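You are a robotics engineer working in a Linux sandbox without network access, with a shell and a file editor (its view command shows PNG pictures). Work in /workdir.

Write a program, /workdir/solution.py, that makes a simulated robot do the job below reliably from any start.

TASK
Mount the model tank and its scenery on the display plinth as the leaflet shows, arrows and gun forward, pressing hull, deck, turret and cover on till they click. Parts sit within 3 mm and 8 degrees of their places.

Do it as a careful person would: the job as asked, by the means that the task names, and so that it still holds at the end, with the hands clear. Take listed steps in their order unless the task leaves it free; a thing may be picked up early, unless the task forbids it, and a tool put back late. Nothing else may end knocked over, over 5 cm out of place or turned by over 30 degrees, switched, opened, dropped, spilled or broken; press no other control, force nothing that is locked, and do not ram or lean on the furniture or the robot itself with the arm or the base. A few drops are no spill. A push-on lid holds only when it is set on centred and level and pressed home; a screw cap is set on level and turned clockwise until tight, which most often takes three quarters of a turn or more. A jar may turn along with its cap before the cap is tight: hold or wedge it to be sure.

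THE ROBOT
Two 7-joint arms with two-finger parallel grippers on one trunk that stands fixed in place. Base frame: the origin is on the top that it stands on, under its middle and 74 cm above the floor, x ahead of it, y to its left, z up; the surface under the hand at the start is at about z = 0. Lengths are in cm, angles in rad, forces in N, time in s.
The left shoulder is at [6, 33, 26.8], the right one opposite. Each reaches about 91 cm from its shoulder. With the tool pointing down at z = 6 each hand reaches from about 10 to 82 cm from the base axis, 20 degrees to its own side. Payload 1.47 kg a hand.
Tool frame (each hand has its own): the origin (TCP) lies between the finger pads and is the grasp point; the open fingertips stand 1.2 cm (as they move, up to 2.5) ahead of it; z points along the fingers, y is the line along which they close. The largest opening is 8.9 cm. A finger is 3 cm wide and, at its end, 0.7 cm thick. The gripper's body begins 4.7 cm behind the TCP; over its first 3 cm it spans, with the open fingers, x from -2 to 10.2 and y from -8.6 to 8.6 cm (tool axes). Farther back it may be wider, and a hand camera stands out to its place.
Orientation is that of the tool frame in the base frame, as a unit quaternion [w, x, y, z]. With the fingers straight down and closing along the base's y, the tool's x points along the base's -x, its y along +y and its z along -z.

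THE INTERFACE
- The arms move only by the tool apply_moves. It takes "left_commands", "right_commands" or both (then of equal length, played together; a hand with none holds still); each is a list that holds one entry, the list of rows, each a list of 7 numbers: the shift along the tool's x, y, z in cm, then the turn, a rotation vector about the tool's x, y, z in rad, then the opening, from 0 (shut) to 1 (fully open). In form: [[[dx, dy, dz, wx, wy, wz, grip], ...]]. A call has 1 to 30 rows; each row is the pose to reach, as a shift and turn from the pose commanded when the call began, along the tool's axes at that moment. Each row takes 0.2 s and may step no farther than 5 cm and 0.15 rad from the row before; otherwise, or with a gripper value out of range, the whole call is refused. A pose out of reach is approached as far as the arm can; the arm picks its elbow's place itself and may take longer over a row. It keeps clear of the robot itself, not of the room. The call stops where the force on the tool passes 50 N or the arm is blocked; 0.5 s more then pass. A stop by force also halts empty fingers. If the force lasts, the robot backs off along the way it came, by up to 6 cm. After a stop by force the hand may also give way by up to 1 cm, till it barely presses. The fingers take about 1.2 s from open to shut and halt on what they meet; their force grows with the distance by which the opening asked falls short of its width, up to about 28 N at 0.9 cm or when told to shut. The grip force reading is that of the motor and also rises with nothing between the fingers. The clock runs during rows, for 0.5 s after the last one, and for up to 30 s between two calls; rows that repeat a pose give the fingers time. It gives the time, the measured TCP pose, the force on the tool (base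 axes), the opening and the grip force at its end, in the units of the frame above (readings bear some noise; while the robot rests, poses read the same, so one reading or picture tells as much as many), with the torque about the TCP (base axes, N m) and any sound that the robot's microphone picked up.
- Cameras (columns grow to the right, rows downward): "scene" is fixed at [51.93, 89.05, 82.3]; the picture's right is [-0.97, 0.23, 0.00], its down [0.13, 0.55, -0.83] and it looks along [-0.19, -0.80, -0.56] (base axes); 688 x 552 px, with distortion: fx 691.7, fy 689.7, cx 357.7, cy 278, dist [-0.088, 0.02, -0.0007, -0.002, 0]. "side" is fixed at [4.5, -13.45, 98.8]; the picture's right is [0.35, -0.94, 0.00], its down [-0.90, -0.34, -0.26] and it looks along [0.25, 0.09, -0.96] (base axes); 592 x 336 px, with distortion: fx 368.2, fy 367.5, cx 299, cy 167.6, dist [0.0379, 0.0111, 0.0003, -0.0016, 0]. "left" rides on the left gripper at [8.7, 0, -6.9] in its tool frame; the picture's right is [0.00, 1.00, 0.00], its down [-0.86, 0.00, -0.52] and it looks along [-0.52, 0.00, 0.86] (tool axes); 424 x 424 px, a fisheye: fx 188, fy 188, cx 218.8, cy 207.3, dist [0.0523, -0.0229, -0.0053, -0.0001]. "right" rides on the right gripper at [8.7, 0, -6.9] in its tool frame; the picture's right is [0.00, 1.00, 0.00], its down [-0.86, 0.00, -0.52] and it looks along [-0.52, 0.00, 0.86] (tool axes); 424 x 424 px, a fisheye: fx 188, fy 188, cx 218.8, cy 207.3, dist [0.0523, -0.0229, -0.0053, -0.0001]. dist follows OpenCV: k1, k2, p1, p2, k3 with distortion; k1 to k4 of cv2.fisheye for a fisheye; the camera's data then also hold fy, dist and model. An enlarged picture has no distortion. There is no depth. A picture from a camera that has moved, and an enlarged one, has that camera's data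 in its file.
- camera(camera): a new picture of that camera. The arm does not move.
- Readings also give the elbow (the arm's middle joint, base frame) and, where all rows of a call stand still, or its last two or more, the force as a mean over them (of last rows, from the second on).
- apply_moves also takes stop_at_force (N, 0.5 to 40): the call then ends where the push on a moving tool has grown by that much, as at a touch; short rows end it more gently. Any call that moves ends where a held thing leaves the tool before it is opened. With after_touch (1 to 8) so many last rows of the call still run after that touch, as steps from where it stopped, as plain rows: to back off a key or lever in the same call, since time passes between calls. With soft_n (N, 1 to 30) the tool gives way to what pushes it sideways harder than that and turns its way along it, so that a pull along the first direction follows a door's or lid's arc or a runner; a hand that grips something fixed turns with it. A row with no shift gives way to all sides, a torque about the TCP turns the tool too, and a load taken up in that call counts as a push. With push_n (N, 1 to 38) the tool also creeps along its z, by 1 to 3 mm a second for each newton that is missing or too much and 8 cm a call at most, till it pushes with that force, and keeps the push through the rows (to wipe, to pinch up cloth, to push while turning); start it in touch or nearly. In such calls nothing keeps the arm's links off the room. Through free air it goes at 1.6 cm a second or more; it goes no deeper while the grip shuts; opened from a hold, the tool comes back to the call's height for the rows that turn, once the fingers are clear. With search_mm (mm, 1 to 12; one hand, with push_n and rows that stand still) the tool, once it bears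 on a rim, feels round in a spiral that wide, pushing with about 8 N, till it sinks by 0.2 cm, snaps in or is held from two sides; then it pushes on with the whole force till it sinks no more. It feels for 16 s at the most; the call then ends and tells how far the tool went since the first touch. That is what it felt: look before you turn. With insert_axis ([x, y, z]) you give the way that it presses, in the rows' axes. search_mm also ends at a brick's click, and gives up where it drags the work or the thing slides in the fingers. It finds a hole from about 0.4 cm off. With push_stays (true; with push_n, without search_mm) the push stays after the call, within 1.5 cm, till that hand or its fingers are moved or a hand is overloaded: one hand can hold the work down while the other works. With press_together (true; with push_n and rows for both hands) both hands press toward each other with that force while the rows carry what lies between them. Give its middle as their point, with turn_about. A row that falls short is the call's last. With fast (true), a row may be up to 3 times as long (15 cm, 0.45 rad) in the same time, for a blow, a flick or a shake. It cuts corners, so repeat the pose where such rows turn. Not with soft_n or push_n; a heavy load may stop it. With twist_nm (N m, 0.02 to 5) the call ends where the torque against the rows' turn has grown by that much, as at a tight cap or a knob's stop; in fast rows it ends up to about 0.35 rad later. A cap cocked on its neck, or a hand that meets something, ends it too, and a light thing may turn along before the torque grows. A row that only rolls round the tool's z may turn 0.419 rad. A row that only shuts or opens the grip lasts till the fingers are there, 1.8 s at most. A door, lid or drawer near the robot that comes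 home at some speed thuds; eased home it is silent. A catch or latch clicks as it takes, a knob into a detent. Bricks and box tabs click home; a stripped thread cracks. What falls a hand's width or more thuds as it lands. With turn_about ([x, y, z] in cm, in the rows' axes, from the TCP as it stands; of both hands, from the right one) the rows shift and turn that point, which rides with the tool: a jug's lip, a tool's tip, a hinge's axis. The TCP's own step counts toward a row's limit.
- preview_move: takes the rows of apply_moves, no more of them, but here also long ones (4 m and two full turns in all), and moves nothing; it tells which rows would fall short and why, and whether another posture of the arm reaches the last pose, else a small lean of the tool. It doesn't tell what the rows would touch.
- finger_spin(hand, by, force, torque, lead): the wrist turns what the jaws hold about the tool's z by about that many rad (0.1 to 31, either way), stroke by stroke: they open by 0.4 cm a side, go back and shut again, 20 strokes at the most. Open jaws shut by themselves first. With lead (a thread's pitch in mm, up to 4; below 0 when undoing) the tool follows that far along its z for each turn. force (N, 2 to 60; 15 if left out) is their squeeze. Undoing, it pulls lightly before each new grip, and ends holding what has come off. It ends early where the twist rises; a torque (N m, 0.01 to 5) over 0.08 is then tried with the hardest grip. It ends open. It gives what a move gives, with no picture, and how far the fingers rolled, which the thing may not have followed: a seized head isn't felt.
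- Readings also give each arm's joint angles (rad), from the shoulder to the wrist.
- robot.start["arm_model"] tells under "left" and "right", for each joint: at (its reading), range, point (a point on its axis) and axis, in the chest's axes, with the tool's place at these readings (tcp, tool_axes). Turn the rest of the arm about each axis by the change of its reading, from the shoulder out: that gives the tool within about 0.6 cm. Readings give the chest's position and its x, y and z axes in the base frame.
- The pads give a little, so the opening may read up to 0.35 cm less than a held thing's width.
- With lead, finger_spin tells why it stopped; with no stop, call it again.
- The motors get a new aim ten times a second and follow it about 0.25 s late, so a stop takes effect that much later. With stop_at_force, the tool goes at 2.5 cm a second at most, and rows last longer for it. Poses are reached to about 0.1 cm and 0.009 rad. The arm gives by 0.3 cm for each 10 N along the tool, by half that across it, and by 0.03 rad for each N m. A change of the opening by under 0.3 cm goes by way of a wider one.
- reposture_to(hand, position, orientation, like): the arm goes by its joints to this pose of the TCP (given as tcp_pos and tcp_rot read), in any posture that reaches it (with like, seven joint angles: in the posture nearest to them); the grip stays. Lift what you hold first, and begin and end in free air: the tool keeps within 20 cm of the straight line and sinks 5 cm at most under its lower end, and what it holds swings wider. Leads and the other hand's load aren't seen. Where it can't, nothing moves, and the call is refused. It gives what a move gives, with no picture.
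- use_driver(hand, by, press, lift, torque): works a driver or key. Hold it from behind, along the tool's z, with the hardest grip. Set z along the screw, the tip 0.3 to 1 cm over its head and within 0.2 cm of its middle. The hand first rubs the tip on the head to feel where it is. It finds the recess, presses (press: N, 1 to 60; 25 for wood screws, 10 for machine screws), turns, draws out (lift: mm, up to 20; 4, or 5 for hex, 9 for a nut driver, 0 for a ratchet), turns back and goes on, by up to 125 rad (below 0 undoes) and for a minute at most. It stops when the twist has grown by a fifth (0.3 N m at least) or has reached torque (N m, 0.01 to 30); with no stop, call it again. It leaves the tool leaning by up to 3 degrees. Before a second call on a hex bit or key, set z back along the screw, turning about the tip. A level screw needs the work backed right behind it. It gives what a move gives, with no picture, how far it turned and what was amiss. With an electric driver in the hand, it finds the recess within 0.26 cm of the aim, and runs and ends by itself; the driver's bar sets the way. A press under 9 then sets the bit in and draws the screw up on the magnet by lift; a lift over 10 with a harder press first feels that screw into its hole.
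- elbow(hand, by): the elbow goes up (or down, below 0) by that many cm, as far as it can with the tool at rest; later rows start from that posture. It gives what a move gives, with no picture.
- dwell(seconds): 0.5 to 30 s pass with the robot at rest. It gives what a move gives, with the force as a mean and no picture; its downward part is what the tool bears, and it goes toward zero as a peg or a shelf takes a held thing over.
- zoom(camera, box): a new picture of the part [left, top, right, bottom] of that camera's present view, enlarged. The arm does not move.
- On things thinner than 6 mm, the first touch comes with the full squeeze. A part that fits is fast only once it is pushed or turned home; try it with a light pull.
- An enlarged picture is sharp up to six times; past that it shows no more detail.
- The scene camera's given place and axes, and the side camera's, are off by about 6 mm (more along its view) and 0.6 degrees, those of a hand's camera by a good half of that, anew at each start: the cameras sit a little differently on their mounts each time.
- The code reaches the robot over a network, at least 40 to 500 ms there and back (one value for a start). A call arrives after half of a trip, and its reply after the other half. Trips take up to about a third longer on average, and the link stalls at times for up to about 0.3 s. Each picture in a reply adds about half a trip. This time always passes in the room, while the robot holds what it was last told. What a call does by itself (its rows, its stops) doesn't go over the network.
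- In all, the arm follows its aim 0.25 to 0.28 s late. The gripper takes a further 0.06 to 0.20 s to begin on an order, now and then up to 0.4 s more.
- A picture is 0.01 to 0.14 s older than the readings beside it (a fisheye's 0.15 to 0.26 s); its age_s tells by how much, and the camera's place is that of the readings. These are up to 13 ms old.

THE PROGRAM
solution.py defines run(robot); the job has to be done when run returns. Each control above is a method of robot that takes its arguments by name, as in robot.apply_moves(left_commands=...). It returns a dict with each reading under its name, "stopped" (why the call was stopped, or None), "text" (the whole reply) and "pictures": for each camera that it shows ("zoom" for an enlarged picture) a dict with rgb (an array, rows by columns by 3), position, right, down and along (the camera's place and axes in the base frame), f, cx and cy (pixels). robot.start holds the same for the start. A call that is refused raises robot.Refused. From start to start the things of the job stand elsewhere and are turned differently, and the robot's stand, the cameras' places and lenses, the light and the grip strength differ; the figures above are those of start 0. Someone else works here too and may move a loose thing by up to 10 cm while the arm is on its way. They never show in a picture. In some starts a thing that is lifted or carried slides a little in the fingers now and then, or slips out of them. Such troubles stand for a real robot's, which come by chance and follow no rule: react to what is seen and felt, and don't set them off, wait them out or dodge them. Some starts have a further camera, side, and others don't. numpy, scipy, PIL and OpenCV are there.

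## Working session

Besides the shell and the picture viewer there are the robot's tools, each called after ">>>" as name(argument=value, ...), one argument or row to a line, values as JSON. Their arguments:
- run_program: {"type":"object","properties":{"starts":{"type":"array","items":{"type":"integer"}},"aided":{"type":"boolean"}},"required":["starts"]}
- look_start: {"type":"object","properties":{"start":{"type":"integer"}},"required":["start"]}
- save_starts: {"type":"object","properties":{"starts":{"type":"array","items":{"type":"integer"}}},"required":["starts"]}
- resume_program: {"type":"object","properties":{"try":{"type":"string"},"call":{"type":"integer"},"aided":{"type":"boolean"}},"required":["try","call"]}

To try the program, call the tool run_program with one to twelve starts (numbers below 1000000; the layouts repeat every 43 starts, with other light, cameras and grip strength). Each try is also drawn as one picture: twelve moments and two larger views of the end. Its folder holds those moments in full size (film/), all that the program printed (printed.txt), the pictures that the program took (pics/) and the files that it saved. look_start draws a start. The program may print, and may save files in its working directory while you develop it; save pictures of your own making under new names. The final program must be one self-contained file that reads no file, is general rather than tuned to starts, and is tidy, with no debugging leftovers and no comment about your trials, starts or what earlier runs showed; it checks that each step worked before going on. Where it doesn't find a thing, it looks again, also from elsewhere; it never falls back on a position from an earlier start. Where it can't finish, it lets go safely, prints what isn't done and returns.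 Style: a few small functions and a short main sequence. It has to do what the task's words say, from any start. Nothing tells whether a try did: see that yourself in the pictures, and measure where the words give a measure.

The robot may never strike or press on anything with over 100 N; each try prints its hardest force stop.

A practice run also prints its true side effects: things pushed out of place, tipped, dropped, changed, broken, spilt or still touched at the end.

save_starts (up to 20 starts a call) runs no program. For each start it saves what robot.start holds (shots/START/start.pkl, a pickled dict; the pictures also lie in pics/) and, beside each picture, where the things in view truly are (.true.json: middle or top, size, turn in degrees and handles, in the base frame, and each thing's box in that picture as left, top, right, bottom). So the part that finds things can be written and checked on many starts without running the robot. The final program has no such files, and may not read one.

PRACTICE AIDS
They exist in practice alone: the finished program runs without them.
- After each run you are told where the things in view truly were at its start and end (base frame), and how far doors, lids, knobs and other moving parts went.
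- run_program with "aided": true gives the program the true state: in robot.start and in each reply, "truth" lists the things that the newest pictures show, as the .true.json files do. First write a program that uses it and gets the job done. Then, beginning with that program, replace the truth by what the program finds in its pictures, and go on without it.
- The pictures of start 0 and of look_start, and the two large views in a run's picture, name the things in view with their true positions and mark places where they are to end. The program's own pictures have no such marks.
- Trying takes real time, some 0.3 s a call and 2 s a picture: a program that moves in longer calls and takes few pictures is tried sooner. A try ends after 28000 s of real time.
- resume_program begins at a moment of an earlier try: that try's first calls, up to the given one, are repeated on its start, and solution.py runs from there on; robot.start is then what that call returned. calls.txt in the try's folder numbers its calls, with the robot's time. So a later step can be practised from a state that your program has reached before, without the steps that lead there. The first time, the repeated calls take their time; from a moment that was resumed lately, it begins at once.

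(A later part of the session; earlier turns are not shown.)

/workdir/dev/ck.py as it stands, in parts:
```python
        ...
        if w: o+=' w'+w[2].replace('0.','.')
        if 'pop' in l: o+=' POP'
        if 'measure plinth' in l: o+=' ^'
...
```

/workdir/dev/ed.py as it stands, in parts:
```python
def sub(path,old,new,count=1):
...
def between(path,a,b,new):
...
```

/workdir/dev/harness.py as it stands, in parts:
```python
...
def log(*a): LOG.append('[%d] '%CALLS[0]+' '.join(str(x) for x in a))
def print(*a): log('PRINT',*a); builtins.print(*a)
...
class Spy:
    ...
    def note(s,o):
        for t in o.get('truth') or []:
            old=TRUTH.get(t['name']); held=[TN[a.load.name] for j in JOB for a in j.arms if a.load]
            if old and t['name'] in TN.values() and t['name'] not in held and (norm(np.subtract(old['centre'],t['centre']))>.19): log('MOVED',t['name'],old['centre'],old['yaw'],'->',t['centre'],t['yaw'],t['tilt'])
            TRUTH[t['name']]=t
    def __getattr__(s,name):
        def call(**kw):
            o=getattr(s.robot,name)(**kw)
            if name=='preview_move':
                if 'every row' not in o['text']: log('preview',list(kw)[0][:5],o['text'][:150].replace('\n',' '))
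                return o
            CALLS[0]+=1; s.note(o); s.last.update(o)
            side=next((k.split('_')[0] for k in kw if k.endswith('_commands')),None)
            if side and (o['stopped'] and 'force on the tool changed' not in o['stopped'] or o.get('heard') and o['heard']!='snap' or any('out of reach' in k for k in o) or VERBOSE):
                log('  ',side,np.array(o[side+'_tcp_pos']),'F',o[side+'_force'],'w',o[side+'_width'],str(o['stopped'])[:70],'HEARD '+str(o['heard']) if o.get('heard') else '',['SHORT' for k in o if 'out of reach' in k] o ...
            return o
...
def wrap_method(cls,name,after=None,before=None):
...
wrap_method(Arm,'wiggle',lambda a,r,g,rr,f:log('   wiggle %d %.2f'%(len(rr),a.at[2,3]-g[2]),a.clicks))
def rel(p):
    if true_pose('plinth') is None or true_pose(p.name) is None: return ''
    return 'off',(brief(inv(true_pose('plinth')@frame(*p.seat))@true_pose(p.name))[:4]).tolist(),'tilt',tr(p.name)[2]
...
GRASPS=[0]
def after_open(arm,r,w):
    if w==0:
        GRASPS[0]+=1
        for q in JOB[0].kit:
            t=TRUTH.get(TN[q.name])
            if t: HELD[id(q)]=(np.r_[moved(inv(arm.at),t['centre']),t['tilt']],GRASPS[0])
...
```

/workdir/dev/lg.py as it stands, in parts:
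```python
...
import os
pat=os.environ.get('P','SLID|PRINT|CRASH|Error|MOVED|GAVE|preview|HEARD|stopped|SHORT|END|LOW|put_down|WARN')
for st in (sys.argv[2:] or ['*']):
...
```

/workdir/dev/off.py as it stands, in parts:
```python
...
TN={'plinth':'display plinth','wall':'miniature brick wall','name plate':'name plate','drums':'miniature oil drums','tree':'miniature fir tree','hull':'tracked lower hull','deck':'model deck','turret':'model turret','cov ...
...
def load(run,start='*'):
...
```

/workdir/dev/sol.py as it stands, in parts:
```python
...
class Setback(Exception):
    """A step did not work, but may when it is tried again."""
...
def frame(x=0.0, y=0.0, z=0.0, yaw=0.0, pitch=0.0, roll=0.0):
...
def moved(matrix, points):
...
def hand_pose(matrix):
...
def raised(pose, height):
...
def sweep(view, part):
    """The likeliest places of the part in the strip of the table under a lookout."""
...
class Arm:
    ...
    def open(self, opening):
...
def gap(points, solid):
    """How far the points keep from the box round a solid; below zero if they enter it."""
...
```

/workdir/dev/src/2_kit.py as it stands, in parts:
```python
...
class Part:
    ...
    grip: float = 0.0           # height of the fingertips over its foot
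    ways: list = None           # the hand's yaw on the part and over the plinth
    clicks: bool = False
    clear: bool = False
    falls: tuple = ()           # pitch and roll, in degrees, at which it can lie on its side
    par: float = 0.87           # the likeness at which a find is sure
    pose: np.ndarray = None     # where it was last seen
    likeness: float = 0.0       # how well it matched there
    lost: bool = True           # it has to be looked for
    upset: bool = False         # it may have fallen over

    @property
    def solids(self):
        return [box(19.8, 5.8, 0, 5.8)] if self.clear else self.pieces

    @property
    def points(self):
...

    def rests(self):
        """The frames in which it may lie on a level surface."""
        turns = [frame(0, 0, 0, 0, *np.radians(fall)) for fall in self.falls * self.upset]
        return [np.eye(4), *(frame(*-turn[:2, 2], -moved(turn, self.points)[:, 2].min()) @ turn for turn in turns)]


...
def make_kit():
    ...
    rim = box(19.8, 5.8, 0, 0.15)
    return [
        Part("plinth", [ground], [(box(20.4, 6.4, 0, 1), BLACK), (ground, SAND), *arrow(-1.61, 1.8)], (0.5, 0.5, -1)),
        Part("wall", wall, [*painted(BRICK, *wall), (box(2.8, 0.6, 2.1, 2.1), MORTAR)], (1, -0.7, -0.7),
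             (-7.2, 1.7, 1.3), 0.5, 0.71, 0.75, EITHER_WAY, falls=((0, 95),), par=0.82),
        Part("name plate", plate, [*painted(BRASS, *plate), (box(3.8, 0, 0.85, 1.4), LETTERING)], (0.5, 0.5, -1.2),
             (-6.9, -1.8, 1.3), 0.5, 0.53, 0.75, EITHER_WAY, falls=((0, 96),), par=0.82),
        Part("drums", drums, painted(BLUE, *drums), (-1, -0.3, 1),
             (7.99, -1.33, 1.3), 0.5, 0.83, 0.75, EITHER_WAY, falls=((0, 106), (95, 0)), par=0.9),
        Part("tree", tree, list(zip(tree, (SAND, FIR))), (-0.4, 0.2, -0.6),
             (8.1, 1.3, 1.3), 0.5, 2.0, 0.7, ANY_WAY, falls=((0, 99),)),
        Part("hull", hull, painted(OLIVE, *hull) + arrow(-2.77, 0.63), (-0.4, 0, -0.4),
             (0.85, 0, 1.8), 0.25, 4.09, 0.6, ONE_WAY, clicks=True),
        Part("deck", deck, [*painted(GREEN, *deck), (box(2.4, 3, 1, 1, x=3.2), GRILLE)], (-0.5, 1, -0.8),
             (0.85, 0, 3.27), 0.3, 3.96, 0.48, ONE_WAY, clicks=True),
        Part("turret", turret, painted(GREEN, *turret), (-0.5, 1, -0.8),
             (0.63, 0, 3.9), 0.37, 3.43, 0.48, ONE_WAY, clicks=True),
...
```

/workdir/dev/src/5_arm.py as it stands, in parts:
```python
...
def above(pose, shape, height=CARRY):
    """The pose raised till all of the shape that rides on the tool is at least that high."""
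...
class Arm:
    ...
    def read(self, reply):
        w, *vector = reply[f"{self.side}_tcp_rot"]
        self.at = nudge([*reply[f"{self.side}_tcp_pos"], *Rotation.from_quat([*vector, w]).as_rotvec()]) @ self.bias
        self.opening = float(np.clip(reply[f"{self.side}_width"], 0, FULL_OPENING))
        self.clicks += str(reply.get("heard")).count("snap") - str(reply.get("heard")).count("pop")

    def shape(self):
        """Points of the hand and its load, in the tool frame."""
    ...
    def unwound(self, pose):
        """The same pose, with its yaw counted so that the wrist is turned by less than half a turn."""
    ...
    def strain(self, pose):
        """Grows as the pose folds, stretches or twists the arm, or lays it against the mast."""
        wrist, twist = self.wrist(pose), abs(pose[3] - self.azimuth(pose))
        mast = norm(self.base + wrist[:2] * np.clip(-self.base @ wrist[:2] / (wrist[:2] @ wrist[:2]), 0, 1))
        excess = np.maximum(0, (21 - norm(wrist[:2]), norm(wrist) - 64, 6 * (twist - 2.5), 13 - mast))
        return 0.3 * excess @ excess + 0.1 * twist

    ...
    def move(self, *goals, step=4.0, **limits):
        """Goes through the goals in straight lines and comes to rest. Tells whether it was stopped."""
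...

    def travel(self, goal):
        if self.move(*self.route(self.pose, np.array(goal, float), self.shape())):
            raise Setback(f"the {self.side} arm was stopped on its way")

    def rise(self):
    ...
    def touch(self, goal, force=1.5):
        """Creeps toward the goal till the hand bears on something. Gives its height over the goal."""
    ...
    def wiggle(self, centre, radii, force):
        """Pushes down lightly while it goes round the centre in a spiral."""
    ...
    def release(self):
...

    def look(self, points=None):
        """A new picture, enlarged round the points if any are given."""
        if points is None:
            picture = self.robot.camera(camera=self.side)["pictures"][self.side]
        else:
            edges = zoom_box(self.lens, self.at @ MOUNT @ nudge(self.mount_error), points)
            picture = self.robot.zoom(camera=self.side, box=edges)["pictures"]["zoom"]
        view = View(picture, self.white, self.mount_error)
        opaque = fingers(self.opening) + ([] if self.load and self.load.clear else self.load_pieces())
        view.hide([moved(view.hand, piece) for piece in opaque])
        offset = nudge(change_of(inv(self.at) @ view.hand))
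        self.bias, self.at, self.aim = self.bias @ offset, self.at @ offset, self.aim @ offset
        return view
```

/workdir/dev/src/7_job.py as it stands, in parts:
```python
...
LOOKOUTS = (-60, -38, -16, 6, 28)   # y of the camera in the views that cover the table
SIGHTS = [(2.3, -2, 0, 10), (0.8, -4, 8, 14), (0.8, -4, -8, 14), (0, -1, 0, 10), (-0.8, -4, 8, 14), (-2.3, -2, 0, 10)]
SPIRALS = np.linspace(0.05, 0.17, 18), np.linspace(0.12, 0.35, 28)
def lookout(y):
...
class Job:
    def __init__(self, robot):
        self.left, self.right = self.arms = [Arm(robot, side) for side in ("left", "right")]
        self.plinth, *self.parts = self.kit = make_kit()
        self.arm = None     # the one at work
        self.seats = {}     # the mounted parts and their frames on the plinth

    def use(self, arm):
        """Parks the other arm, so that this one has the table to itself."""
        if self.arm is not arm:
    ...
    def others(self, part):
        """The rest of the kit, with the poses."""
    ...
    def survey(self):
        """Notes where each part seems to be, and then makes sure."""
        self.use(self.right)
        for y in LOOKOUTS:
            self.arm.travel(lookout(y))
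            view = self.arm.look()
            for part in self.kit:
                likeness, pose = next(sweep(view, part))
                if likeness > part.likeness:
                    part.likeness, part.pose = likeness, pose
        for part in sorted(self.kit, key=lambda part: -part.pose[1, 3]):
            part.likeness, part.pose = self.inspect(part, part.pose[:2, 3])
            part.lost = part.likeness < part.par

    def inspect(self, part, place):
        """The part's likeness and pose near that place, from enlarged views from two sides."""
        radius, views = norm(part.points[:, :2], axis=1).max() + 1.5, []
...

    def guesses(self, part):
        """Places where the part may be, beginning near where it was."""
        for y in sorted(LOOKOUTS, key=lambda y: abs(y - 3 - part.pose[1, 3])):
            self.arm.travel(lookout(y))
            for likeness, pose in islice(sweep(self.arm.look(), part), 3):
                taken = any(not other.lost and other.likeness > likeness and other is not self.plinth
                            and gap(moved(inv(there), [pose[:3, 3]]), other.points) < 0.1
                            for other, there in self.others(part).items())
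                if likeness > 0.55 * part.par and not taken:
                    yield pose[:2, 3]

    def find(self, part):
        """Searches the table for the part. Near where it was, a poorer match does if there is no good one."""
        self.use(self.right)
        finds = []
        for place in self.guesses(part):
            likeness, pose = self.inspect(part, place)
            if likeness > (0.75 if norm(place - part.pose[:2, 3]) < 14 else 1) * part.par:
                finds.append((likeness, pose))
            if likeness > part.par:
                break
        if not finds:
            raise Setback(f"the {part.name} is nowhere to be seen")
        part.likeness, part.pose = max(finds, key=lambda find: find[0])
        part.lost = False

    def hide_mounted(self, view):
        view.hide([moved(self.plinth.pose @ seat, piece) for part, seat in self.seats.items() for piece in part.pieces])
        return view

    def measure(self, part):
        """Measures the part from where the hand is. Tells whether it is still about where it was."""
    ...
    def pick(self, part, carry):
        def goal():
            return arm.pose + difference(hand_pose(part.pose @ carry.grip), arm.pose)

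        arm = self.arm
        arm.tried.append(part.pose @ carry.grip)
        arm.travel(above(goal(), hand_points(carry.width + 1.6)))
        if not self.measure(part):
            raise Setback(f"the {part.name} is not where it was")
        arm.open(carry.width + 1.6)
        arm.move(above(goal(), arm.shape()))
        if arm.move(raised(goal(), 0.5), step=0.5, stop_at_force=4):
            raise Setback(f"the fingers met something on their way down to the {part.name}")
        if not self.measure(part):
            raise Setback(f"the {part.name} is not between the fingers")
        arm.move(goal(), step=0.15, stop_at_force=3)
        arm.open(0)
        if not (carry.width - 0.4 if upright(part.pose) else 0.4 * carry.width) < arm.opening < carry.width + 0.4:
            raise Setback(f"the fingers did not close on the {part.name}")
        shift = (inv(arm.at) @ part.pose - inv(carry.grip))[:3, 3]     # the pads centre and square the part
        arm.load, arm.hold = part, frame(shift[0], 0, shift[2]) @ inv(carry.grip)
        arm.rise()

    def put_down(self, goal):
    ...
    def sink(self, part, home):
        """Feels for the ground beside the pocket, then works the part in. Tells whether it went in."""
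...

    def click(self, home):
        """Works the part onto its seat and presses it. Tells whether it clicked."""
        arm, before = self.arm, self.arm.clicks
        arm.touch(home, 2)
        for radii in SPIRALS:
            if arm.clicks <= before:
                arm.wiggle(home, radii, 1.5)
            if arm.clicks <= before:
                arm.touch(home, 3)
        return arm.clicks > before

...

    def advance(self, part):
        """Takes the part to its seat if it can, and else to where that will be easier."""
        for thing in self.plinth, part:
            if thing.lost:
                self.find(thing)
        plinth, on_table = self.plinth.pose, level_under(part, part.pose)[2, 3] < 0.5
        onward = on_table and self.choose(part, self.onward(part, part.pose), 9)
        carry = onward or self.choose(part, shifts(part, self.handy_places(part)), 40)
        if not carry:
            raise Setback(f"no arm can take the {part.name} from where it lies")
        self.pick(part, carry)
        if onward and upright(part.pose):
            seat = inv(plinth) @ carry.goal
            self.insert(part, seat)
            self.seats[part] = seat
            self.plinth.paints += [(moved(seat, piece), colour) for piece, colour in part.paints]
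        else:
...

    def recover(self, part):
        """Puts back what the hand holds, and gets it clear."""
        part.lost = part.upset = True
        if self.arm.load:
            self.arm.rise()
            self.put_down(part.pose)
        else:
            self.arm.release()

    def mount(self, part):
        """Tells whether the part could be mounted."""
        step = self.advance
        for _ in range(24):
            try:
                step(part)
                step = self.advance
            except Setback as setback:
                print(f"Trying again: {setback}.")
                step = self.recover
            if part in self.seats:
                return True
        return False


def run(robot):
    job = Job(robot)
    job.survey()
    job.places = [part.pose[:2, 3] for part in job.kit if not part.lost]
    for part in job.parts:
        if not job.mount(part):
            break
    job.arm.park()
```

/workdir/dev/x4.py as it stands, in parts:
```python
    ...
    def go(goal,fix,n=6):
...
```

View /workdir/dev/t.png

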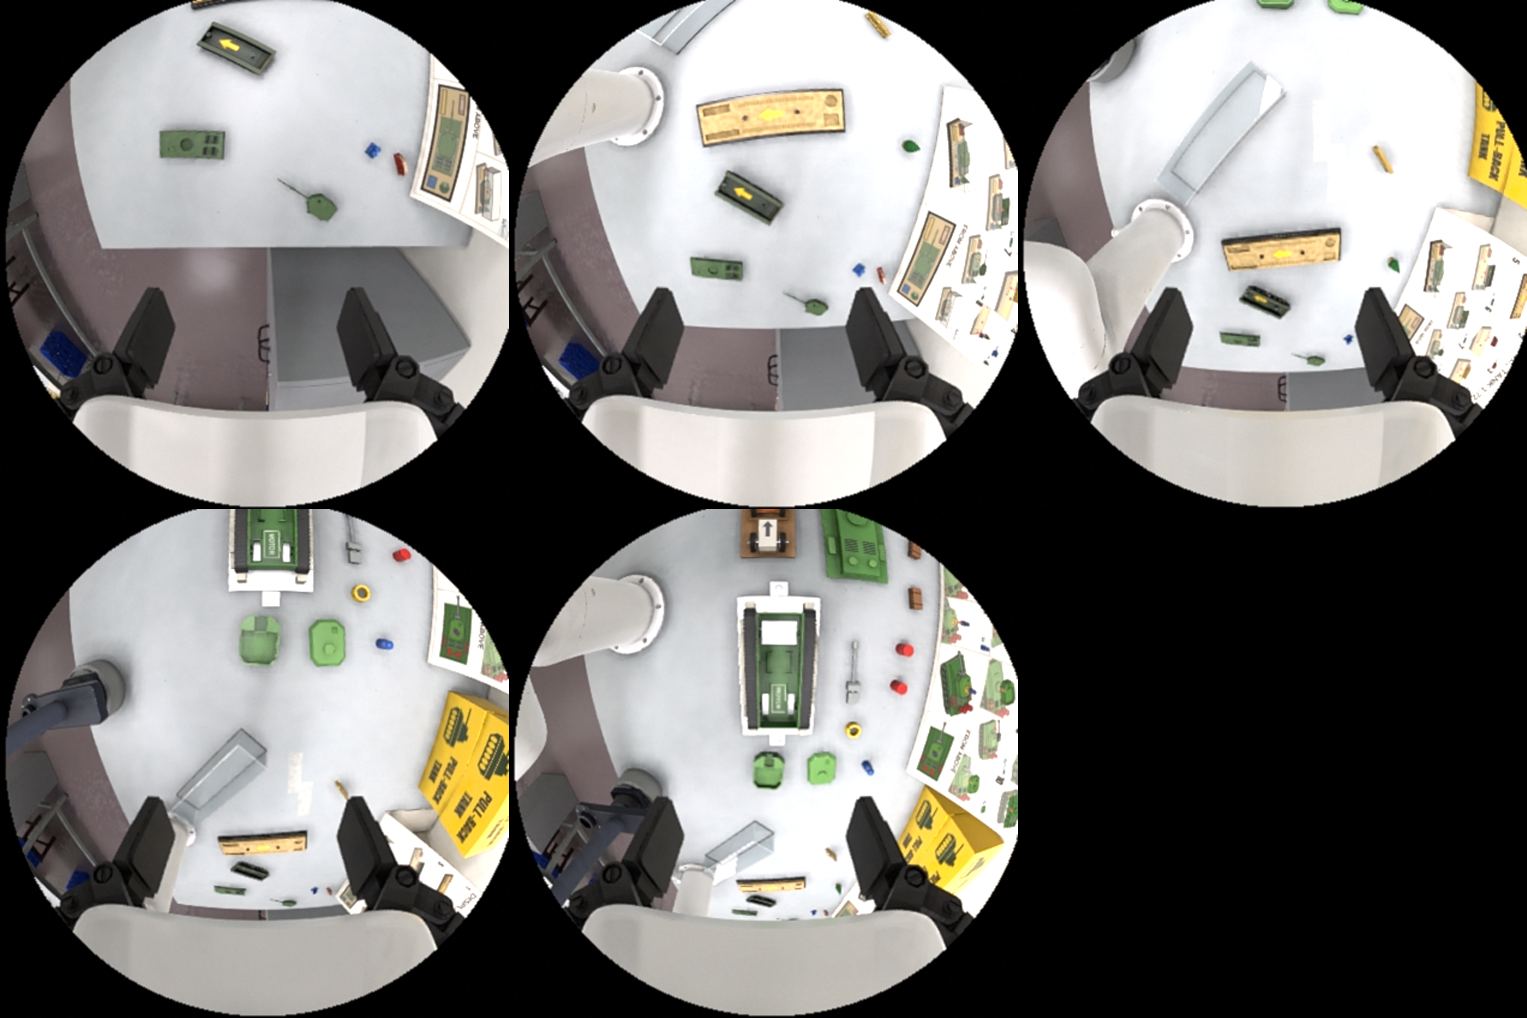

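```bash
cd /workdir/dev; python3 - <<'EOF'
from off import *
import json
R=[]
for s in range(43):
    T={}
    for f in glob.glob('/workdir/shots/%d/pics/*.true.json'%s):
        d=json.load(open(f)); d=d if isinstance(d,list) else d.get('things',d)
        for t in d: T[t['name']]=t
    ys=np.array([T[n]['centre'][1] for n in TN.values()])
    o=T.get('commander figure',T.get('toy turret'))
    oy=o['centre'][1] if o else np.nan
    m=np.median(ys); mm=ys.mean()
    R.append((ys.max()-m,m-ys.min(),oy-m,ys.max()-mm,mm-ys.min(),oy-mm,oy-ys.min(),oy-np.sort(ys)[1],np.ptp(ys),ys[[1,3]].max()-m))
R=np.array(R); print(np.nanmax(R,0)); print(np.nanmin(R,0)); print(np.isnan(R[:,2]).sum())
EOF
```

```text
[42.8   38.9   70.9   38.5   31.578 62.822 82.5   79.5   59.    38.1  ]
[ 11.4     7.7    41.1    15.411  11.656  48.422  71.1    66.6    37.2   -16.9  ]
22
```

```bash
cd /workdir/dev; python3 - <<'EOF'
from ed import *
A='src/5_arm.py'; J='src/7_job.py'
sub(A,'6 * (twist - 2.5)','10 * (twist - 2.4)')
sub(A,'''        self.clicks += str''','''        self.elbow_height = reply[f"{self.side}_elbow"][2]
        self.clicks += str''')
sub(A,'''    def travel(self, goal):
''','''    def travel(self, goal):
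        if self.elbow_height < 41:
            self.read(self.robot.elbow(hand=self.side, by=20))
''')
sub(A,'''    def look(self''','''    def abandon(self):
        """Lowers the load where it is and lets go."""
        self.move(raised(self.pose, -moved(self.at, self.shape())[:, 2].min()), step=0.3, stop_at_force=3)
        self.release()

    def look(self''')
sub('src/2_kit.py',', (95, 0)), par=0.9)',', (95, 0)))')
sub(J,'SIGHTS =','SPREAD = 64                         # how far apart in y parts of this kit may lie\nSIGHTS =')
sub(J,'''        self.left, self.right =''','''        self.robot = robot
        self.left, self.right =''')
sub(J,'''frames on the plinth
''','''frames on the plinth
        self.places = []    # where parts lay at first
        self.searches = 0
''')
sub(J,'''        for part in sorted(self.kit, key=lambda part: -part.pose[1, 3]):
            part.likeness, part.pose = self.inspect(part, part.pose[:2, 3])
            part.lost = part.likeness < part.par
''','''        for part in sorted(self.kit, key=lambda part: part.pose[1, 3]):
            if self.among_kit(part.pose):
                part.likeness, part.pose = self.inspect(part, part.pose[:2, 3])
                part.lost = part.likeness < part.par
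            if not part.lost:
                self.places.append(part.pose[:2, 3])

    def among_kit(self, pose):
        return all(abs(pose[1, 3] - y) < SPREAD for _, y in self.places)
''')
between(J,'    def guesses','    def hide_mounted','''    def guesses(self, part):
        """Places where the part may be, beginning near where it was. Each search looks from other lookouts."""
        self.searches += 1
        for y in sorted(np.add(LOOKOUTS, 7 * (self.searches % 3 - 1)), key=lambda y: abs(y - 3 - part.pose[1, 3])):
            self.arm.travel(lookout(y))
            for likeness, pose in islice(sweep(self.arm.look(), part), 3):
                taken = any(not other.lost and other.likeness > likeness and other is not self.plinth
                            and gap(moved(inv(there), [pose[:3, 3]]), other.points) < 0.1
                            for other, there in self.others(part).items())
                if likeness > 0.55 * part.par and not taken and (self.among_kit(pose) or part.was_near(pose)):
                    yield pose[:2, 3]

    def find(self, part):
        """Searches the table for the part. Near where it was, a poorer match does if there is no good one."""
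        self.use(self.right)
        finds = []
        for place in self.guesses(part):
            likeness, pose = self.inspect(part, place)
            if likeness > (0.75 if part.was_near(pose) else 0.93) * part.par:
                finds.append((likeness, pose))
            if likeness > part.par:
                break
        if not finds:
            raise Setback(f"the {part.name} is nowhere to be seen")
        part.likeness, part.pose = max(finds, key=lambda find: find[0])
        part.known, part.lost = True, False

''')
sub(J,'''                part.lost = part.likeness < part.par
            if not part.lost:
                self.places.append(part.pose[:2, 3])
''','''                if part.likeness > part.par:
                    part.known, part.lost = True, False
                    self.places.append(part.pose[:2, 3])
''')
sub('src/2_kit.py','''    lost: bool''','''    known: bool = False         # it has been found at some time
    lost: bool''')
sub('src/2_kit.py','''    def rests(self''','''    def was_near(self, pose):
        return self.known and norm(pose[:2, 3] - self.pose[:2, 3]) < 14

    def rests(self''')
sub(J,'''        arm.move(above(goal(), arm.shape()))
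''','''        arm.move(above(goal(), arm.shape()))
        part.upset = True
''')
sub(J,'''        arm.load, arm.hold = part, frame(shift[0], 0, shift[2]) @ inv(carry.grip)
''','''        if arm.move(raised(arm.pose, 0.8), step=0.3, stop_at_force=8):
            raise Setback(f"the {part.name} does not come up")
        arm.load, arm.hold = part, frame(shift[0], 0, shift[2]) @ inv(carry.grip)
''')
between(J,'    def click','    def advance','''    def press(self, part, home):
        """Presses on the part's top with the fingertips."""
        arm, top = self.arm, raised(home, part.points[:, 2].max() - part.grip)
        arm.move(raised(top, 1.1), step=1)
        arm.open(part.width - 1.5)
        arm.touch(top, 8)
        arm.move(raised(top, 1.1), step=1)
        arm.open(part.width + 2)

    def click(self, part, home, due):
        """Works the part onto its seat and presses it. Tells whether it clicked, and else grips it again."""
        arm = self.arm
        arm.open(arm.opening - 0.17)    # a light grip lets it settle
        for radii in (None, *SPIRALS):
            if arm.clicks < due and radii is not None:
                arm.wiggle(home, radii, 1.5)
            if arm.clicks < due:
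                arm.touch(home, 3)
        arm.load = None
        arm.open(part.width + 0.8)
        if arm.clicks < due:
            self.press(part, home)
        if arm.clicks < due:
            arm.move(raised(home, 0.15), step=0.3, stop_at_force=3)
            arm.open(0)
            arm.load = part
        return arm.clicks >= due

    def insert(self, part, seat):
        def home():
            return arm.unwound(hand_pose(self.plinth.pose @ seat @ inv(arm.hold)))

        arm, due = self.arm, self.arm.clicks + 1
        for _ in range(3):
            arm.travel(above(home(), arm.shape()))
            if not self.measure(self.plinth):
                raise Setback("the plinth is not where it was")
            arm.move(above(home(), arm.shape()))
            if not arm.move(raised(home(), part.depth + 0.9), step=0.4, stop_at_force=3):
                if self.click(part, home(), due) if part.clicks else self.sink(part, home()):
                    arm.release()
                    return
            arm.rise()
        raise Setback(f"the {part.name} did not go into its seat")

''')
sub(J,'''        for thing in self.plinth, part:''','''        if not self.places:
            self.survey()
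        for thing in self.plinth, part:''')
between(J,'    def recover',None,'''    def recover(self, part):
        """Puts back what the hand holds, and gets it clear."""
        part.lost = True
        if self.arm.load:
            self.arm.rise()
            self.put_down(part.pose)
        else:
            self.arm.release()

    def attempt(self, step, *arguments):
        """Tells whether the step went through."""
        try:
            step(*arguments)
        except (Setback, self.robot.Refused) as setback:
            print(f"Setback: {setback}.")
            return False
        return True

    def mount(self, part):
        """Tells whether the part could be mounted."""
        for _ in range(12):
            going = self.attempt(self.advance, part) or any(self.attempt(self.recover, part) for _ in range(3))
            if part in self.seats or not going:
                break
        return part in self.seats


def run(robot):
    job = Job(robot)
    done = all(job.mount(part) for part in job.parts)
    if job.arm.load:
        job.attempt(job.arm.abandon)
    job.attempt(job.arm.park)
    print("All parts are mounted." if done else f"Not mounted: {', '.join(p.name for p in job.parts[len(job.seats):])}.")
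''')
H='harness.py'
sub(H,"log('MOVED',t['name']","t['name']==TN['plinth'] or not any(TN[p.name]==t['name'] for j in JOB for p in j.seats)) and log('MOVED',t['name']".replace("t['name']==TN","(t['name']==TN",1))
sub(H,"            side=next(","""            for sd in ('left','right'):
                if sd+'_commands' in kw and o[sd+'_elbow'][2]<41: log('WARN elbow',sd,o[sd+'_elbow'],o[sd+'_tcp_pos'],o[sd+'_joint angles'])
            if 'leant' in o['text']: log('WARN',[l for l in o['text'].split('\\n') if 'leant' in l])
            side=next(""")
sub(H,"def after_open(arm,r,w):\n","def after_open(arm,r,w):\n    if arm.load and w: log('light grip',arm.robot.last[arm.side+'_finger_force'])\n")
sub(H,"def rel(p):","wrap_method(Job,'press',lambda j,r,p,h:log('PRESSED',p.name,j.arm.clicks,rel(p)))\ndef rel(p):")
sub('ck.py',"        if 'pop' in l","        if 'PRESSED' in l: o+='P'\n        if 'light grip' in l: o+=' g'+l.split()[-1]\n        if 'pop' in l")
sub('lg.py',"'SLID|PRINT|CRASH|Error|MOVED|GAVE|preview|HEARD|stopped|SHORT|END|LOW|put_down|WARN'","'PRINT|CRASH|Error|GAVE|HEARD|stopped|SHORT|END|LOW|put_down|WARN'")
sub('lg.py',"'N',3","'N',2")
EOF
./build.sh harness.py
```

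```text
1028 sol.py
```

>>> run_program(
  starts=[55,58,60,62,64,68,78,85,67,50],
  aided=true,
)

```text
start 55: the program ran to its end; ended at 500 s after 254 calls; force stops 0; side effects: none; picture: runs/037_start55/film.png
truly, at the start (base frame, cm): display plinth middle [32.5, -25.9, 1.2], turned -89.0 degrees; miniature brick wall middle [48.7, -28.1, 1.2], turned -174.0 degrees; name plate middle [39.3, -43.4, 1.0], turned -60.0 degrees; miniature fir tree middle [21.1, -18.3, 2.1], turned 36.0 degrees; miniature oil drums middle [24.0, 2.6, 0.9], turned 52.0 degrees; tracked lower hull middle [16.6, -46.6, 0.9], turned 23.0 degrees; model deck middle [43.2, -35.0, 0.5], turned 158.0 degrees; model turret middle [29.6, -42.3, 0.7], turned 163.0 degrees; clear display cover middle [35.1, -8.5, 2.9], turned 3.0 degrees; display case leaflet middle [63.6, -30.5, 13.3], turned -92.0 degrees; toy tank carton middle [67.0, 9.1, 15.0], turned -92.0 degrees; toy tank carton middle [67.0, 9.5, 5.0], turned -89.0 degrees; turret roof middle [36.5, 25.1, 0.8], turned -84.0 degrees; commander figure middle [45.0, 26.0, 1.7], turned -90.0 degrees; toy turret middle [27.0, 25.1, 1.0], turned -95.0 degrees
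truly, at the end (base frame, cm): display plinth middle [32.6, -26.2, 1.2], turned -89.0 degrees; miniature brick wall middle [34.1, -18.9, 2.5], turned -89.0 degrees; name plate middle [30.6, -19.3, 2.3], turned 91.0 degrees; miniature fir tree middle [34.1, -34.2, 3.4], turned -10.0 degrees; miniature oil drums middle [31.5, -34.2, 2.2], turned -89.0 degrees; tracked lower hull middle [32.6, -27.0, 2.7], turned -89.0 degrees; model deck middle [32.6, -27.0, 3.8], turned -89.0 degrees; model turret middle [32.5, -23.9, 4.6], turned -89.0 degrees; clear display cover middle [32.6, -26.2, 3.9], turned 91.0 degrees
All parts are mounted.

start 58: the program ran to its end; ended at 1200 s after 616 calls; force stops 0; side effects: none; picture: runs/037_start58/film.png
truly, at the start (base frame, cm): display plinth middle [27.2, -30.2, 1.2], turned -136.0 degrees; miniature brick wall middle [54.3, -64.5, 1.2], turned -58.0 degrees; name plate middle [24.5, -42.6, 1.0], turned 156.0 degrees; miniature fir tree middle [45.7, -41.6, 2.1], turned 162.0 degrees; miniature oil drums middle [39.9, -44.5, 0.9], turned -159.0 degrees; tracked lower hull middle [11.5, -46.6, 0.9], turned 29.0 degrees; model deck middle [38.6, -59.6, 0.5], turned -166.0 degrees; model turret middle [9.5, -63.5, 0.7], turned 9.0 degrees; clear display cover middle [34.0, -11.6, 2.9], turned -163.0 degrees; toy tank carton middle [67.0, -0.9, 15.0], turned -92.0 degrees; toy tank carton middle [67.0, -0.5, 5.0], turned -89.0 degrees; commander figure middle [45.0, 16.0, 1.7], turned -90.0 degrees; turret roof middle [36.5, 15.1, 0.8], turned -84.0 degrees; toy turret middle [27.0, 15.1, 1.0], turned -95.0 degrees; display case leaflet middle [62.5, -36.9, 13.3], turned -89.0 degrees; toy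 tank leaflet middle [63.9, 35.5, 13.3], turned -90.0 degrees
truly, at the end (base frame, cm): display plinth middle [27.2, -30.2, 1.2], turned -135.0 degrees; miniature brick wall middle [33.5, -26.3, 2.5], turned 44.0 degrees; name plate middle [24.5, -42.6, 1.0], turned 156.0 degrees; miniature fir tree middle [45.7, -41.6, 2.1], turned 162.0 degrees; miniature oil drums middle [39.9, -44.5, 0.9], turned -159.0 degrees; tracked lower hull middle [11.5, -46.6, 0.9], turned 29.0 degrees; model deck middle [38.6, -59.6, 0.5], turned -166.0 degrees; model turret middle [9.5, -63.5, 0.7], turned 9.0 degrees; clear display cover middle [34.0, -11.6, 2.9], turned -163.0 degrees
Setback: the name plate is nowhere to be seen.
Setback: the name plate is nowhere to be seen.
Setback: the name plate is nowhere to be seen.
Setback: the name plate is nowhere to be seen.
Setback: the name plate is nowhere to be seen.
Setback: the name plate is nowhere to be seen.
Setback: the name plate is nowhere to be seen.
Setback: the name plate is nowhere to be seen.
Setback: the name plate is nowhere to be seen.
Setback: the name plate is nowhere to be seen.
Setback: the name plate is nowhere to be seen.
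Setback: the name plate is nowhere to be seen.
Not mounted: name plate, drums, tree, hull, deck, turret, cover.

start 60: the program ran to its end; ended at 735 s after 353 calls; force stops 0; side effects: none; picture: runs/037_start60/film.png
truly, at the start (base frame, cm): display plinth middle [30.7, -21.1, 1.2], turned -179.0 degrees; miniature brick wall middle [38.4, -37.8, 1.2], turned 155.0 degrees; name plate middle [38.5, -44.6, 1.0], turned -63.0 degrees; miniature fir tree middle [31.2, -29.0, 2.1], turned 117.0 degrees; miniature oil drums middle [48.8, -24.3, 0.9], turned -75.0 degrees; tracked lower hull middle [28.6, -50.3, 0.9], turned -67.0 degrees; model deck middle [48.2, -51.9, 0.5], turned 37.0 degrees; model turret middle [15.1, -46.9, 0.7], turned 44.0 degrees; clear display cover middle [31.2, -1.2, 2.9], turned -15.0 degrees; toy tank carton middle [67.0, 9.1, 15.0], turned -92.0 degrees; toy tank carton middle [67.0, 9.5, 5.0], turned -89.0 degrees; display case leaflet middle [64.7, -26.8, 13.3], turned -90.0 degrees; commander figure middle [45.0, 26.0, 1.7], turned -90.0 degrees; turret roof middle [36.5, 25.1, 0.8], turned -84.0 degrees
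truly, at the end (base frame, cm): display plinth middle [32.4, -21.1, 1.2], turned -179.0 degrees; miniature brick wall middle [39.6, -22.8, 2.5], turned -180.0 degrees; name plate middle [39.2, -19.3, 2.3], turned 1.0 degrees; miniature fir tree middle [24.3, -22.5, 3.4], turned -151.0 degrees; miniature oil drums middle [24.4, -19.9, 2.2], turned 0.0 degrees; tracked lower hull middle [31.5, -21.1, 2.7], turned -179.0 degrees; model deck middle [31.6, -21.1, 3.8], turned -179.0 degrees; model turret middle [34.6, -21.1, 4.6], turned -179.0 degrees; clear display cover middle [32.4, -21.1, 3.9], turned 1.0 degrees
Setback: the hull did not go into its seat.
All parts are mounted.

start 62: the program ran to its end; ended at 664 s after 284 calls; force stops 0; side effects: none; picture: runs/037_start62/film.png
truly, at the start (base frame, cm): display plinth middle [27.6, -37.1, 1.2], turned 6.0 degrees; miniature brick wall middle [49.4, -64.9, 1.2], turned -64.0 degrees; name plate middle [42.8, -21.0, 1.0], turned -51.0 degrees; miniature fir tree middle [48.8, -39.9, 2.1], turned -156.0 degrees; miniature oil drums middle [44.2, -63.3, 0.9], turned 57.0 degrees; tracked lower hull middle [24.1, -49.2, 0.9], turned -33.0 degrees; model deck middle [17.1, -62.8, 0.5], turned -6.0 degrees; model turret middle [34.2, -71.2, 0.7], turned -32.0 degrees; clear display cover middle [19.1, -17.5, 2.9], turned -135.0 degrees; toy tank carton middle [67.0, -10.9, 15.0], turned -92.0 degrees; commander figure middle [45.0, 6.0, 1.7], turned -90.0 degrees; turret roof middle [36.5, 5.1, 0.8], turned -84.0 degrees; toy tank carton middle [67.0, -10.5, 5.0], turned -89.0 degrees; toy turret middle [27.0, 5.1, 1.0], turned -95.0 degrees; toy tank leaflet middle [63.9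, 25.5, 13.3], turned -90.0 degrees; toy tank chassis middle [28.5, 22.5, 3.0], turned -90.0 degrees
truly, at the end (base frame, cm): display plinth middle [27.7, -37.4, 1.2], turned 6.0 degrees; miniature brick wall middle [20.4, -36.4, 2.5], turned 6.0 degrees; name plate middle [21.0, -39.9, 2.3], turned -174.0 degrees; miniature fir tree middle [35.6, -35.3, 3.4], turned 166.0 degrees; miniature oil drums middle [35.8, -37.9, 2.2], turned -174.0 degrees; tracked lower hull middle [28.5, -37.3, 2.7], turned 6.0 degrees; model deck middle [28.5, -37.3, 3.8], turned 6.0 degrees; model turret middle [25.5, -37.6, 4.6], turned 6.0 degrees; clear display cover middle [27.7, -37.4, 3.9], turned -174.0 degrees
All parts are mounted.

start 64: the program ran to its end; ended at 906 s after 339 calls; force stops 0; side effects: none; picture: runs/037_start64/film.png
truly, at the start (base frame, cm): display plinth middle [21.9, -31.7, 1.2], turned 79.0 degrees; miniature brick wall middle [43.1, -44.8, 1.2], turned -57.0 degrees; name plate middle [24.3, -52.6, 1.0], turned -169.0 degrees; miniature fir tree middle [42.7, -13.2, 2.1], turned 115.0 degrees; miniature oil drums middle [49.2, -47.8, 0.9], turned -155.0 degrees; tracked lower hull middle [12.9, -50.8, 0.9], turned 57.0 degrees; model deck middle [36.4, -33.1, 0.5], turned 79.0 degrees; model turret middle [32.4, -48.3, 0.7], turned -85.0 degrees; clear display cover middle [33.4, -9.0, 2.9], turned -89.0 degrees; toy tank carton middle [67.0, 9.1, 15.0], turned -92.0 degrees; display case leaflet middle [63.6, -26.8, 13.3], turned -89.0 degrees; toy tank carton middle [67.0, 9.5, 5.0], turned -89.0 degrees; commander figure middle [45.0, 26.0, 1.7], turned -90.0 degrees; turret roof middle [36.5, 25.1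, 0.8], turned -84.0 degrees
truly, at the end (base frame, cm): display plinth middle [22.1, -32.0, 1.2], turned 79.0 degrees; miniature brick wall middle [19.0, -38.7, 2.5], turned 79.0 degrees; name plate middle [22.5, -39.1, 2.3], turned 79.0 degrees; miniature fir tree middle [22.4, -23.8, 3.4], turned -55.0 degrees; miniature oil drums middle [24.9, -24.4, 2.2], turned 79.0 degrees; tracked lower hull middle [43.2, -13.2, 0.9], turned 0.0 degrees; model deck middle [36.4, -33.1, 0.5], turned 79.0 degrees; model turret middle [32.4, -48.3, 0.7], turned -85.0 degrees; clear display cover middle [33.4, -9.0, 2.9], turned -89.0 degrees
Setback: the left arm fell short.
Setback: the left arm fell short.
Setback: the left arm fell short.
Setback: the left arm fell short.
Setback: the left arm fell short.
Setback: the left arm fell short.
Setback: the left arm fell short.
Setback: the left arm fell short.
Setback: the left arm fell short.
Setback: the left arm fell short.
Setback: the left arm fell short.
Not mounted: hull, deck, turret, cover.

start 68: the program ran to its end; ended at 726 s after 304 calls; force stops 0; side effects: none; picture: runs/037_start68/film.png
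truly, at the start (base frame, cm): display plinth middle [15.1, -17.3, 1.2], turned 7.0 degrees; miniature brick wall middle [24.5, -26.6, 1.2], turned 10.0 degrees; name plate middle [48.0, -11.0, 1.0], turned -144.0 degrees; miniature fir tree middle [32.2, -7.3, 2.1], turned 132.0 degrees; miniature oil drums middle [39.9, -14.9, 0.9], turned 174.0 degrees; tracked lower hull middle [20.8, -39.7, 0.9], turned -136.0 degrees; model deck middle [43.9, -24.0, 0.5], turned -38.0 degrees; model turret middle [39.4, -36.2, 0.7], turned 68.0 degrees; clear display cover middle [35.5, 2.8, 2.9], turned -172.0 degrees; toy tank carton middle [67.0, 19.1, 15.0], turned -92.0 degrees; display case leaflet middle [63.5, -15.1, 13.3], turned -90.0 degrees; toy tank carton middle [67.0, 19.5, 5.0], turned -89.0 degrees
truly, at the end (base frame, cm): display plinth middle [14.6, -11.8, 1.2], turned 7.0 degrees; miniature brick wall middle [7.3, -10.9, 2.5], turned 7.0 degrees; name plate middle [8.0, -14.3, 2.3], turned 7.0 degrees; miniature fir tree middle [22.5, -9.6, 3.4], turned 178.0 degrees; miniature oil drums middle [22.7, -12.2, 2.2], turned 6.0 degrees; tracked lower hull middle [15.4, -11.7, 2.7], turned 6.0 degrees; model deck middle [15.4, -11.7, 3.8], turned 6.0 degrees; model turret middle [12.4, -12.1, 4.6], turned 7.0 degrees; clear display cover middle [14.6, -11.8, 3.9], turned -173.0 degrees
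Setback: the views of the plinth do not agree.
All parts are mounted.

start 78: the program ran to its end; ended at 717 s after 299 calls; force stops 0; side effects: none; picture: runs/037_start78/film.png
truly, at the start (base frame, cm): display plinth middle [20.7, -25.8, 1.2], turned -63.0 degrees; miniature brick wall middle [41.8, -28.7, 1.2], turned -161.0 degrees; name plate middle [46.1, -48.1, 1.0], turned 100.0 degrees; miniature fir tree middle [49.2, -17.8, 2.1], turned -51.0 degrees; miniature oil drums middle [33.3, -30.2, 0.9], turned -153.0 degrees; tracked lower hull middle [17.3, -45.8, 0.9], turned 108.0 degrees; model deck middle [31.2, -49.9, 0.5], turned 77.0 degrees; model turret middle [13.4, -55.3, 0.7], turned 2.0 degrees; clear display cover middle [33.6, -6.9, 2.9], turned -92.0 degrees; toy tank carton middle [67.0, 9.1, 15.0], turned -92.0 degrees; display case leaflet middle [63.9, -27.5, 13.3], turned -90.0 degrees; toy tank carton middle [67.0, 9.5, 5.0], turned -89.0 degrees; commander figure middle [45.0, 26.0, 1.7], turned -90.0 degrees; turret roof middle [36.5, 25.1, 0.8], turned -84.0 degrees; toy turret middle [27.0, 25.1, 1.0], turned -95.0 degrees
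truly, at the end (base frame, cm): display plinth middle [20.6, -25.8, 1.2], turned -64.0 degrees; miniature brick wall middle [19.0, -18.6, 2.5], turned 116.0 degrees; name plate middle [16.0, -20.4, 2.3], turned -64.0 degrees; miniature fir tree middle [25.4, -32.5, 3.4], turned -110.0 degrees; miniature oil drums middle [23.0, -33.6, 2.2], turned 116.0 degrees; tracked lower hull middle [21.0, -26.5, 2.7], turned -63.0 degrees; model deck middle [21.0, -26.5, 3.8], turned -63.0 degrees; model turret middle [19.6, -23.8, 4.6], turned -64.0 degrees; clear display cover middle [20.6, -25.8, 3.9], turned -64.0 degrees
Setback: the turret is not between the fingers.
Setback: the left arm fell short.
All parts are mounted.

start 85: the program ran to its end; ended at 808 s after 353 calls; force stops 0; side effects: none; picture: runs/037_start85/film.png
truly, at the start (base frame, cm): display plinth middle [28.1, -47.6, 1.2], turned -92.0 degrees; miniature brick wall middle [20.1, -36.8, 1.2], turned 104.0 degrees; name plate middle [49.7, -57.3, 1.0], turned -38.0 degrees; miniature fir tree middle [36.1, -47.3, 2.1], turned -91.0 degrees; miniature oil drums middle [36.4, -51.9, 0.9], turned -115.0 degrees; tracked lower hull middle [8.3, -63.7, 0.9], turned 125.0 degrees; model deck middle [19.5, -53.8, 0.5], turned -71.0 degrees; model turret middle [42.6, -66.2, 0.7], turned -86.0 degrees; clear display cover middle [41.9, -24.4, 2.9], turned -94.0 degrees; commander figure middle [45.0, 6.0, 1.7], turned -90.0 degrees; toy tank carton middle [67.0, -10.9, 15.0], turned -92.0 degrees; turret roof middle [36.5, 5.1, 0.8], turned -84.0 degrees; toy tank carton middle [67.0, -10.5, 5.0], turned -89.0 degrees; toy turret middle [27.0, 5.1, 1.0], turned -95.0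 degrees; toy tank leaflet middle [63.9, 25.5, 13.3], turned -90.0 degrees; toy tank chassis middle [28.5, 22.5, 3.0], turned -90.0 degrees
truly, at the end (base frame, cm): display plinth middle [28.1, -48.4, 1.2], turned -92.0 degrees; miniature brick wall middle [30.0, -41.3, 2.5], turned 88.0 degrees; name plate middle [26.6, -41.4, 2.3], turned -92.0 degrees; miniature fir tree middle [29.1, -56.5, 3.4], turned -78.0 degrees; miniature oil drums middle [26.5, -56.3, 2.2], turned -93.0 degrees; tracked lower hull middle [28.0, -49.2, 2.7], turned -92.0 degrees; model deck middle [28.0, -49.2, 3.8], turned -93.0 degrees; model turret middle [28.2, -46.1, 4.6], turned -92.0 degrees; clear display cover middle [28.1, -48.4, 3.9], turned 88.0 degrees
Setback: the drums slipped out of the fingers.
Setback: the drums is not between the fingers.
All parts are mounted.

start 67: the program ran to its end; ended at 953 s after 383 calls; force stops 0; side effects: dc drums on the floor; picture: runs/037_start67/film.png
truly, at the start (base frame, cm): display plinth middle [24.5, -22.4, 1.2], turned -91.0 degrees; miniature brick wall middle [34.5, -18.7, 1.2], turned -164.0 degrees; name plate middle [37.2, -6.9, 1.0], turned -59.0 degrees; miniature fir tree middle [32.3, -12.1, 2.1], turned 15.0 degrees; miniature oil drums middle [14.1, 20.9, 0.9], turned 62.0 degrees; tracked lower hull middle [0.2, -17.2, 0.9], turned 148.0 degrees; model deck middle [12.3, -21.7, 0.5], turned -85.0 degrees; model turret middle [43.1, -33.2, 0.7], turned 35.0 degrees; clear display cover middle [27.8, 13.7, 2.9], turned 87.0 degrees; display case leaflet middle [54.0, -5.5, 13.3], turned -89.0 degrees; toy tank carton middle [57.0, 29.1, 15.0], turned -92.0 degrees; toy tank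 carton middle [57.0, 29.5, 5.0], turned -89.0 degrees
truly, at the end (base frame, cm): display plinth middle [24.7, -22.3, 1.2], turned -91.0 degrees; miniature brick wall middle [26.5, -15.1, 2.5], turned -91.0 degrees; name plate middle [23.0, -15.3, 2.3], turned -91.0 degrees; miniature fir tree middle [32.3, -12.1, 2.1], turned 15.0 degrees; miniature oil drums middle [38.2, -48.9, -73.3], turned 61.0 degrees; tracked lower hull middle [0.2, -17.2, 0.9], turned 148.0 degrees; model deck middle [12.3, -21.7, 0.5], turned -85.0 degrees; model turret middle [43.1, -33.2, 0.7], turned 35.0 degrees; clear display cover middle [27.8, 13.7, 2.9], turned 87.0 degrees
Setback: the left arm fell short.
Setback: the left arm fell short.
Setback: the left arm fell short.
Setback: the left arm fell short.
Setback: the left arm fell short.
Setback: the left arm fell short.
Setback: the left arm fell short.
Setback: the left arm fell short.
Setback: the left arm fell short.
Setback: the left arm fell short.
Setback: the left arm fell short.
Setback: the drums slipped out of the fingers.
Not mounted: drums, tree, hull, deck, turret, cover.

start 50: the program ran to its end; ended at 819 s after 338 calls; force stops 0; side effects: none; picture: runs/037_start50/film.png
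truly, at the start (base frame, cm): display plinth middle [28.7, 26.8, 1.2], turned -43.0 degrees; miniature brick wall middle [48.9, -7.8, 1.2], turned -167.0 degrees; name plate middle [26.8, -7.1, 1.0], turned 36.0 degrees; miniature fir tree middle [17.0, -5.4, 2.1], turned -92.0 degrees; miniature oil drums middle [37.8, -6.6, 0.9], turned -138.0 degrees; tracked lower hull middle [15.6, -18.9, 0.9], turned 127.0 degrees; model deck middle [31.5, -20.6, 0.5], turned -163.0 degrees; model turret middle [47.6, -25.1, 0.7], turned 124.0 degrees; clear display cover middle [37.1, 8.4, 2.9], turned 11.0 degrees; toy tank carton middle [67.0, 29.1, 15.0], turned -92.0 degrees; display case leaflet middle [63.8, -5.4, 13.3], turned -91.0 degrees; turret roof middle [36.5, 45.1, 0.8], turned -84.0 degrees; commander figure middle [45.0, 46.0, 1.7], turned -90.0 degrees; toy turret middle [27.0, 45.1, 1.0], turned -95.0 degrees; toy tank carton middle [67.0, 29.5, 5.0], turned -89.0 degrees
truly, at the end (base frame, cm): display plinth middle [28.6, 27.0, 1.2], turned -43.0 degrees; miniature brick wall middle [24.5, 33.1, 2.5], turned 137.0 degrees; name plate middle [22.3, 30.4, 2.3], turned 137.0 degrees; miniature fir tree middle [35.4, 22.5, 3.4], turned -148.0 degrees; miniature oil drums middle [33.6, 20.6, 2.2], turned -43.0 degrees; tracked lower hull middle [29.2, 26.5, 2.7], turned -43.0 degrees; model deck middle [29.2, 26.5, 3.8], turned -43.0 degrees; model turret middle [26.9, 28.6, 4.6], turned -43.0 degrees; clear display cover middle [28.6, 27.0, 3.9], turned 137.0 degrees
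Setback: the wall slipped out of the fingers.
All parts are mounted.
```

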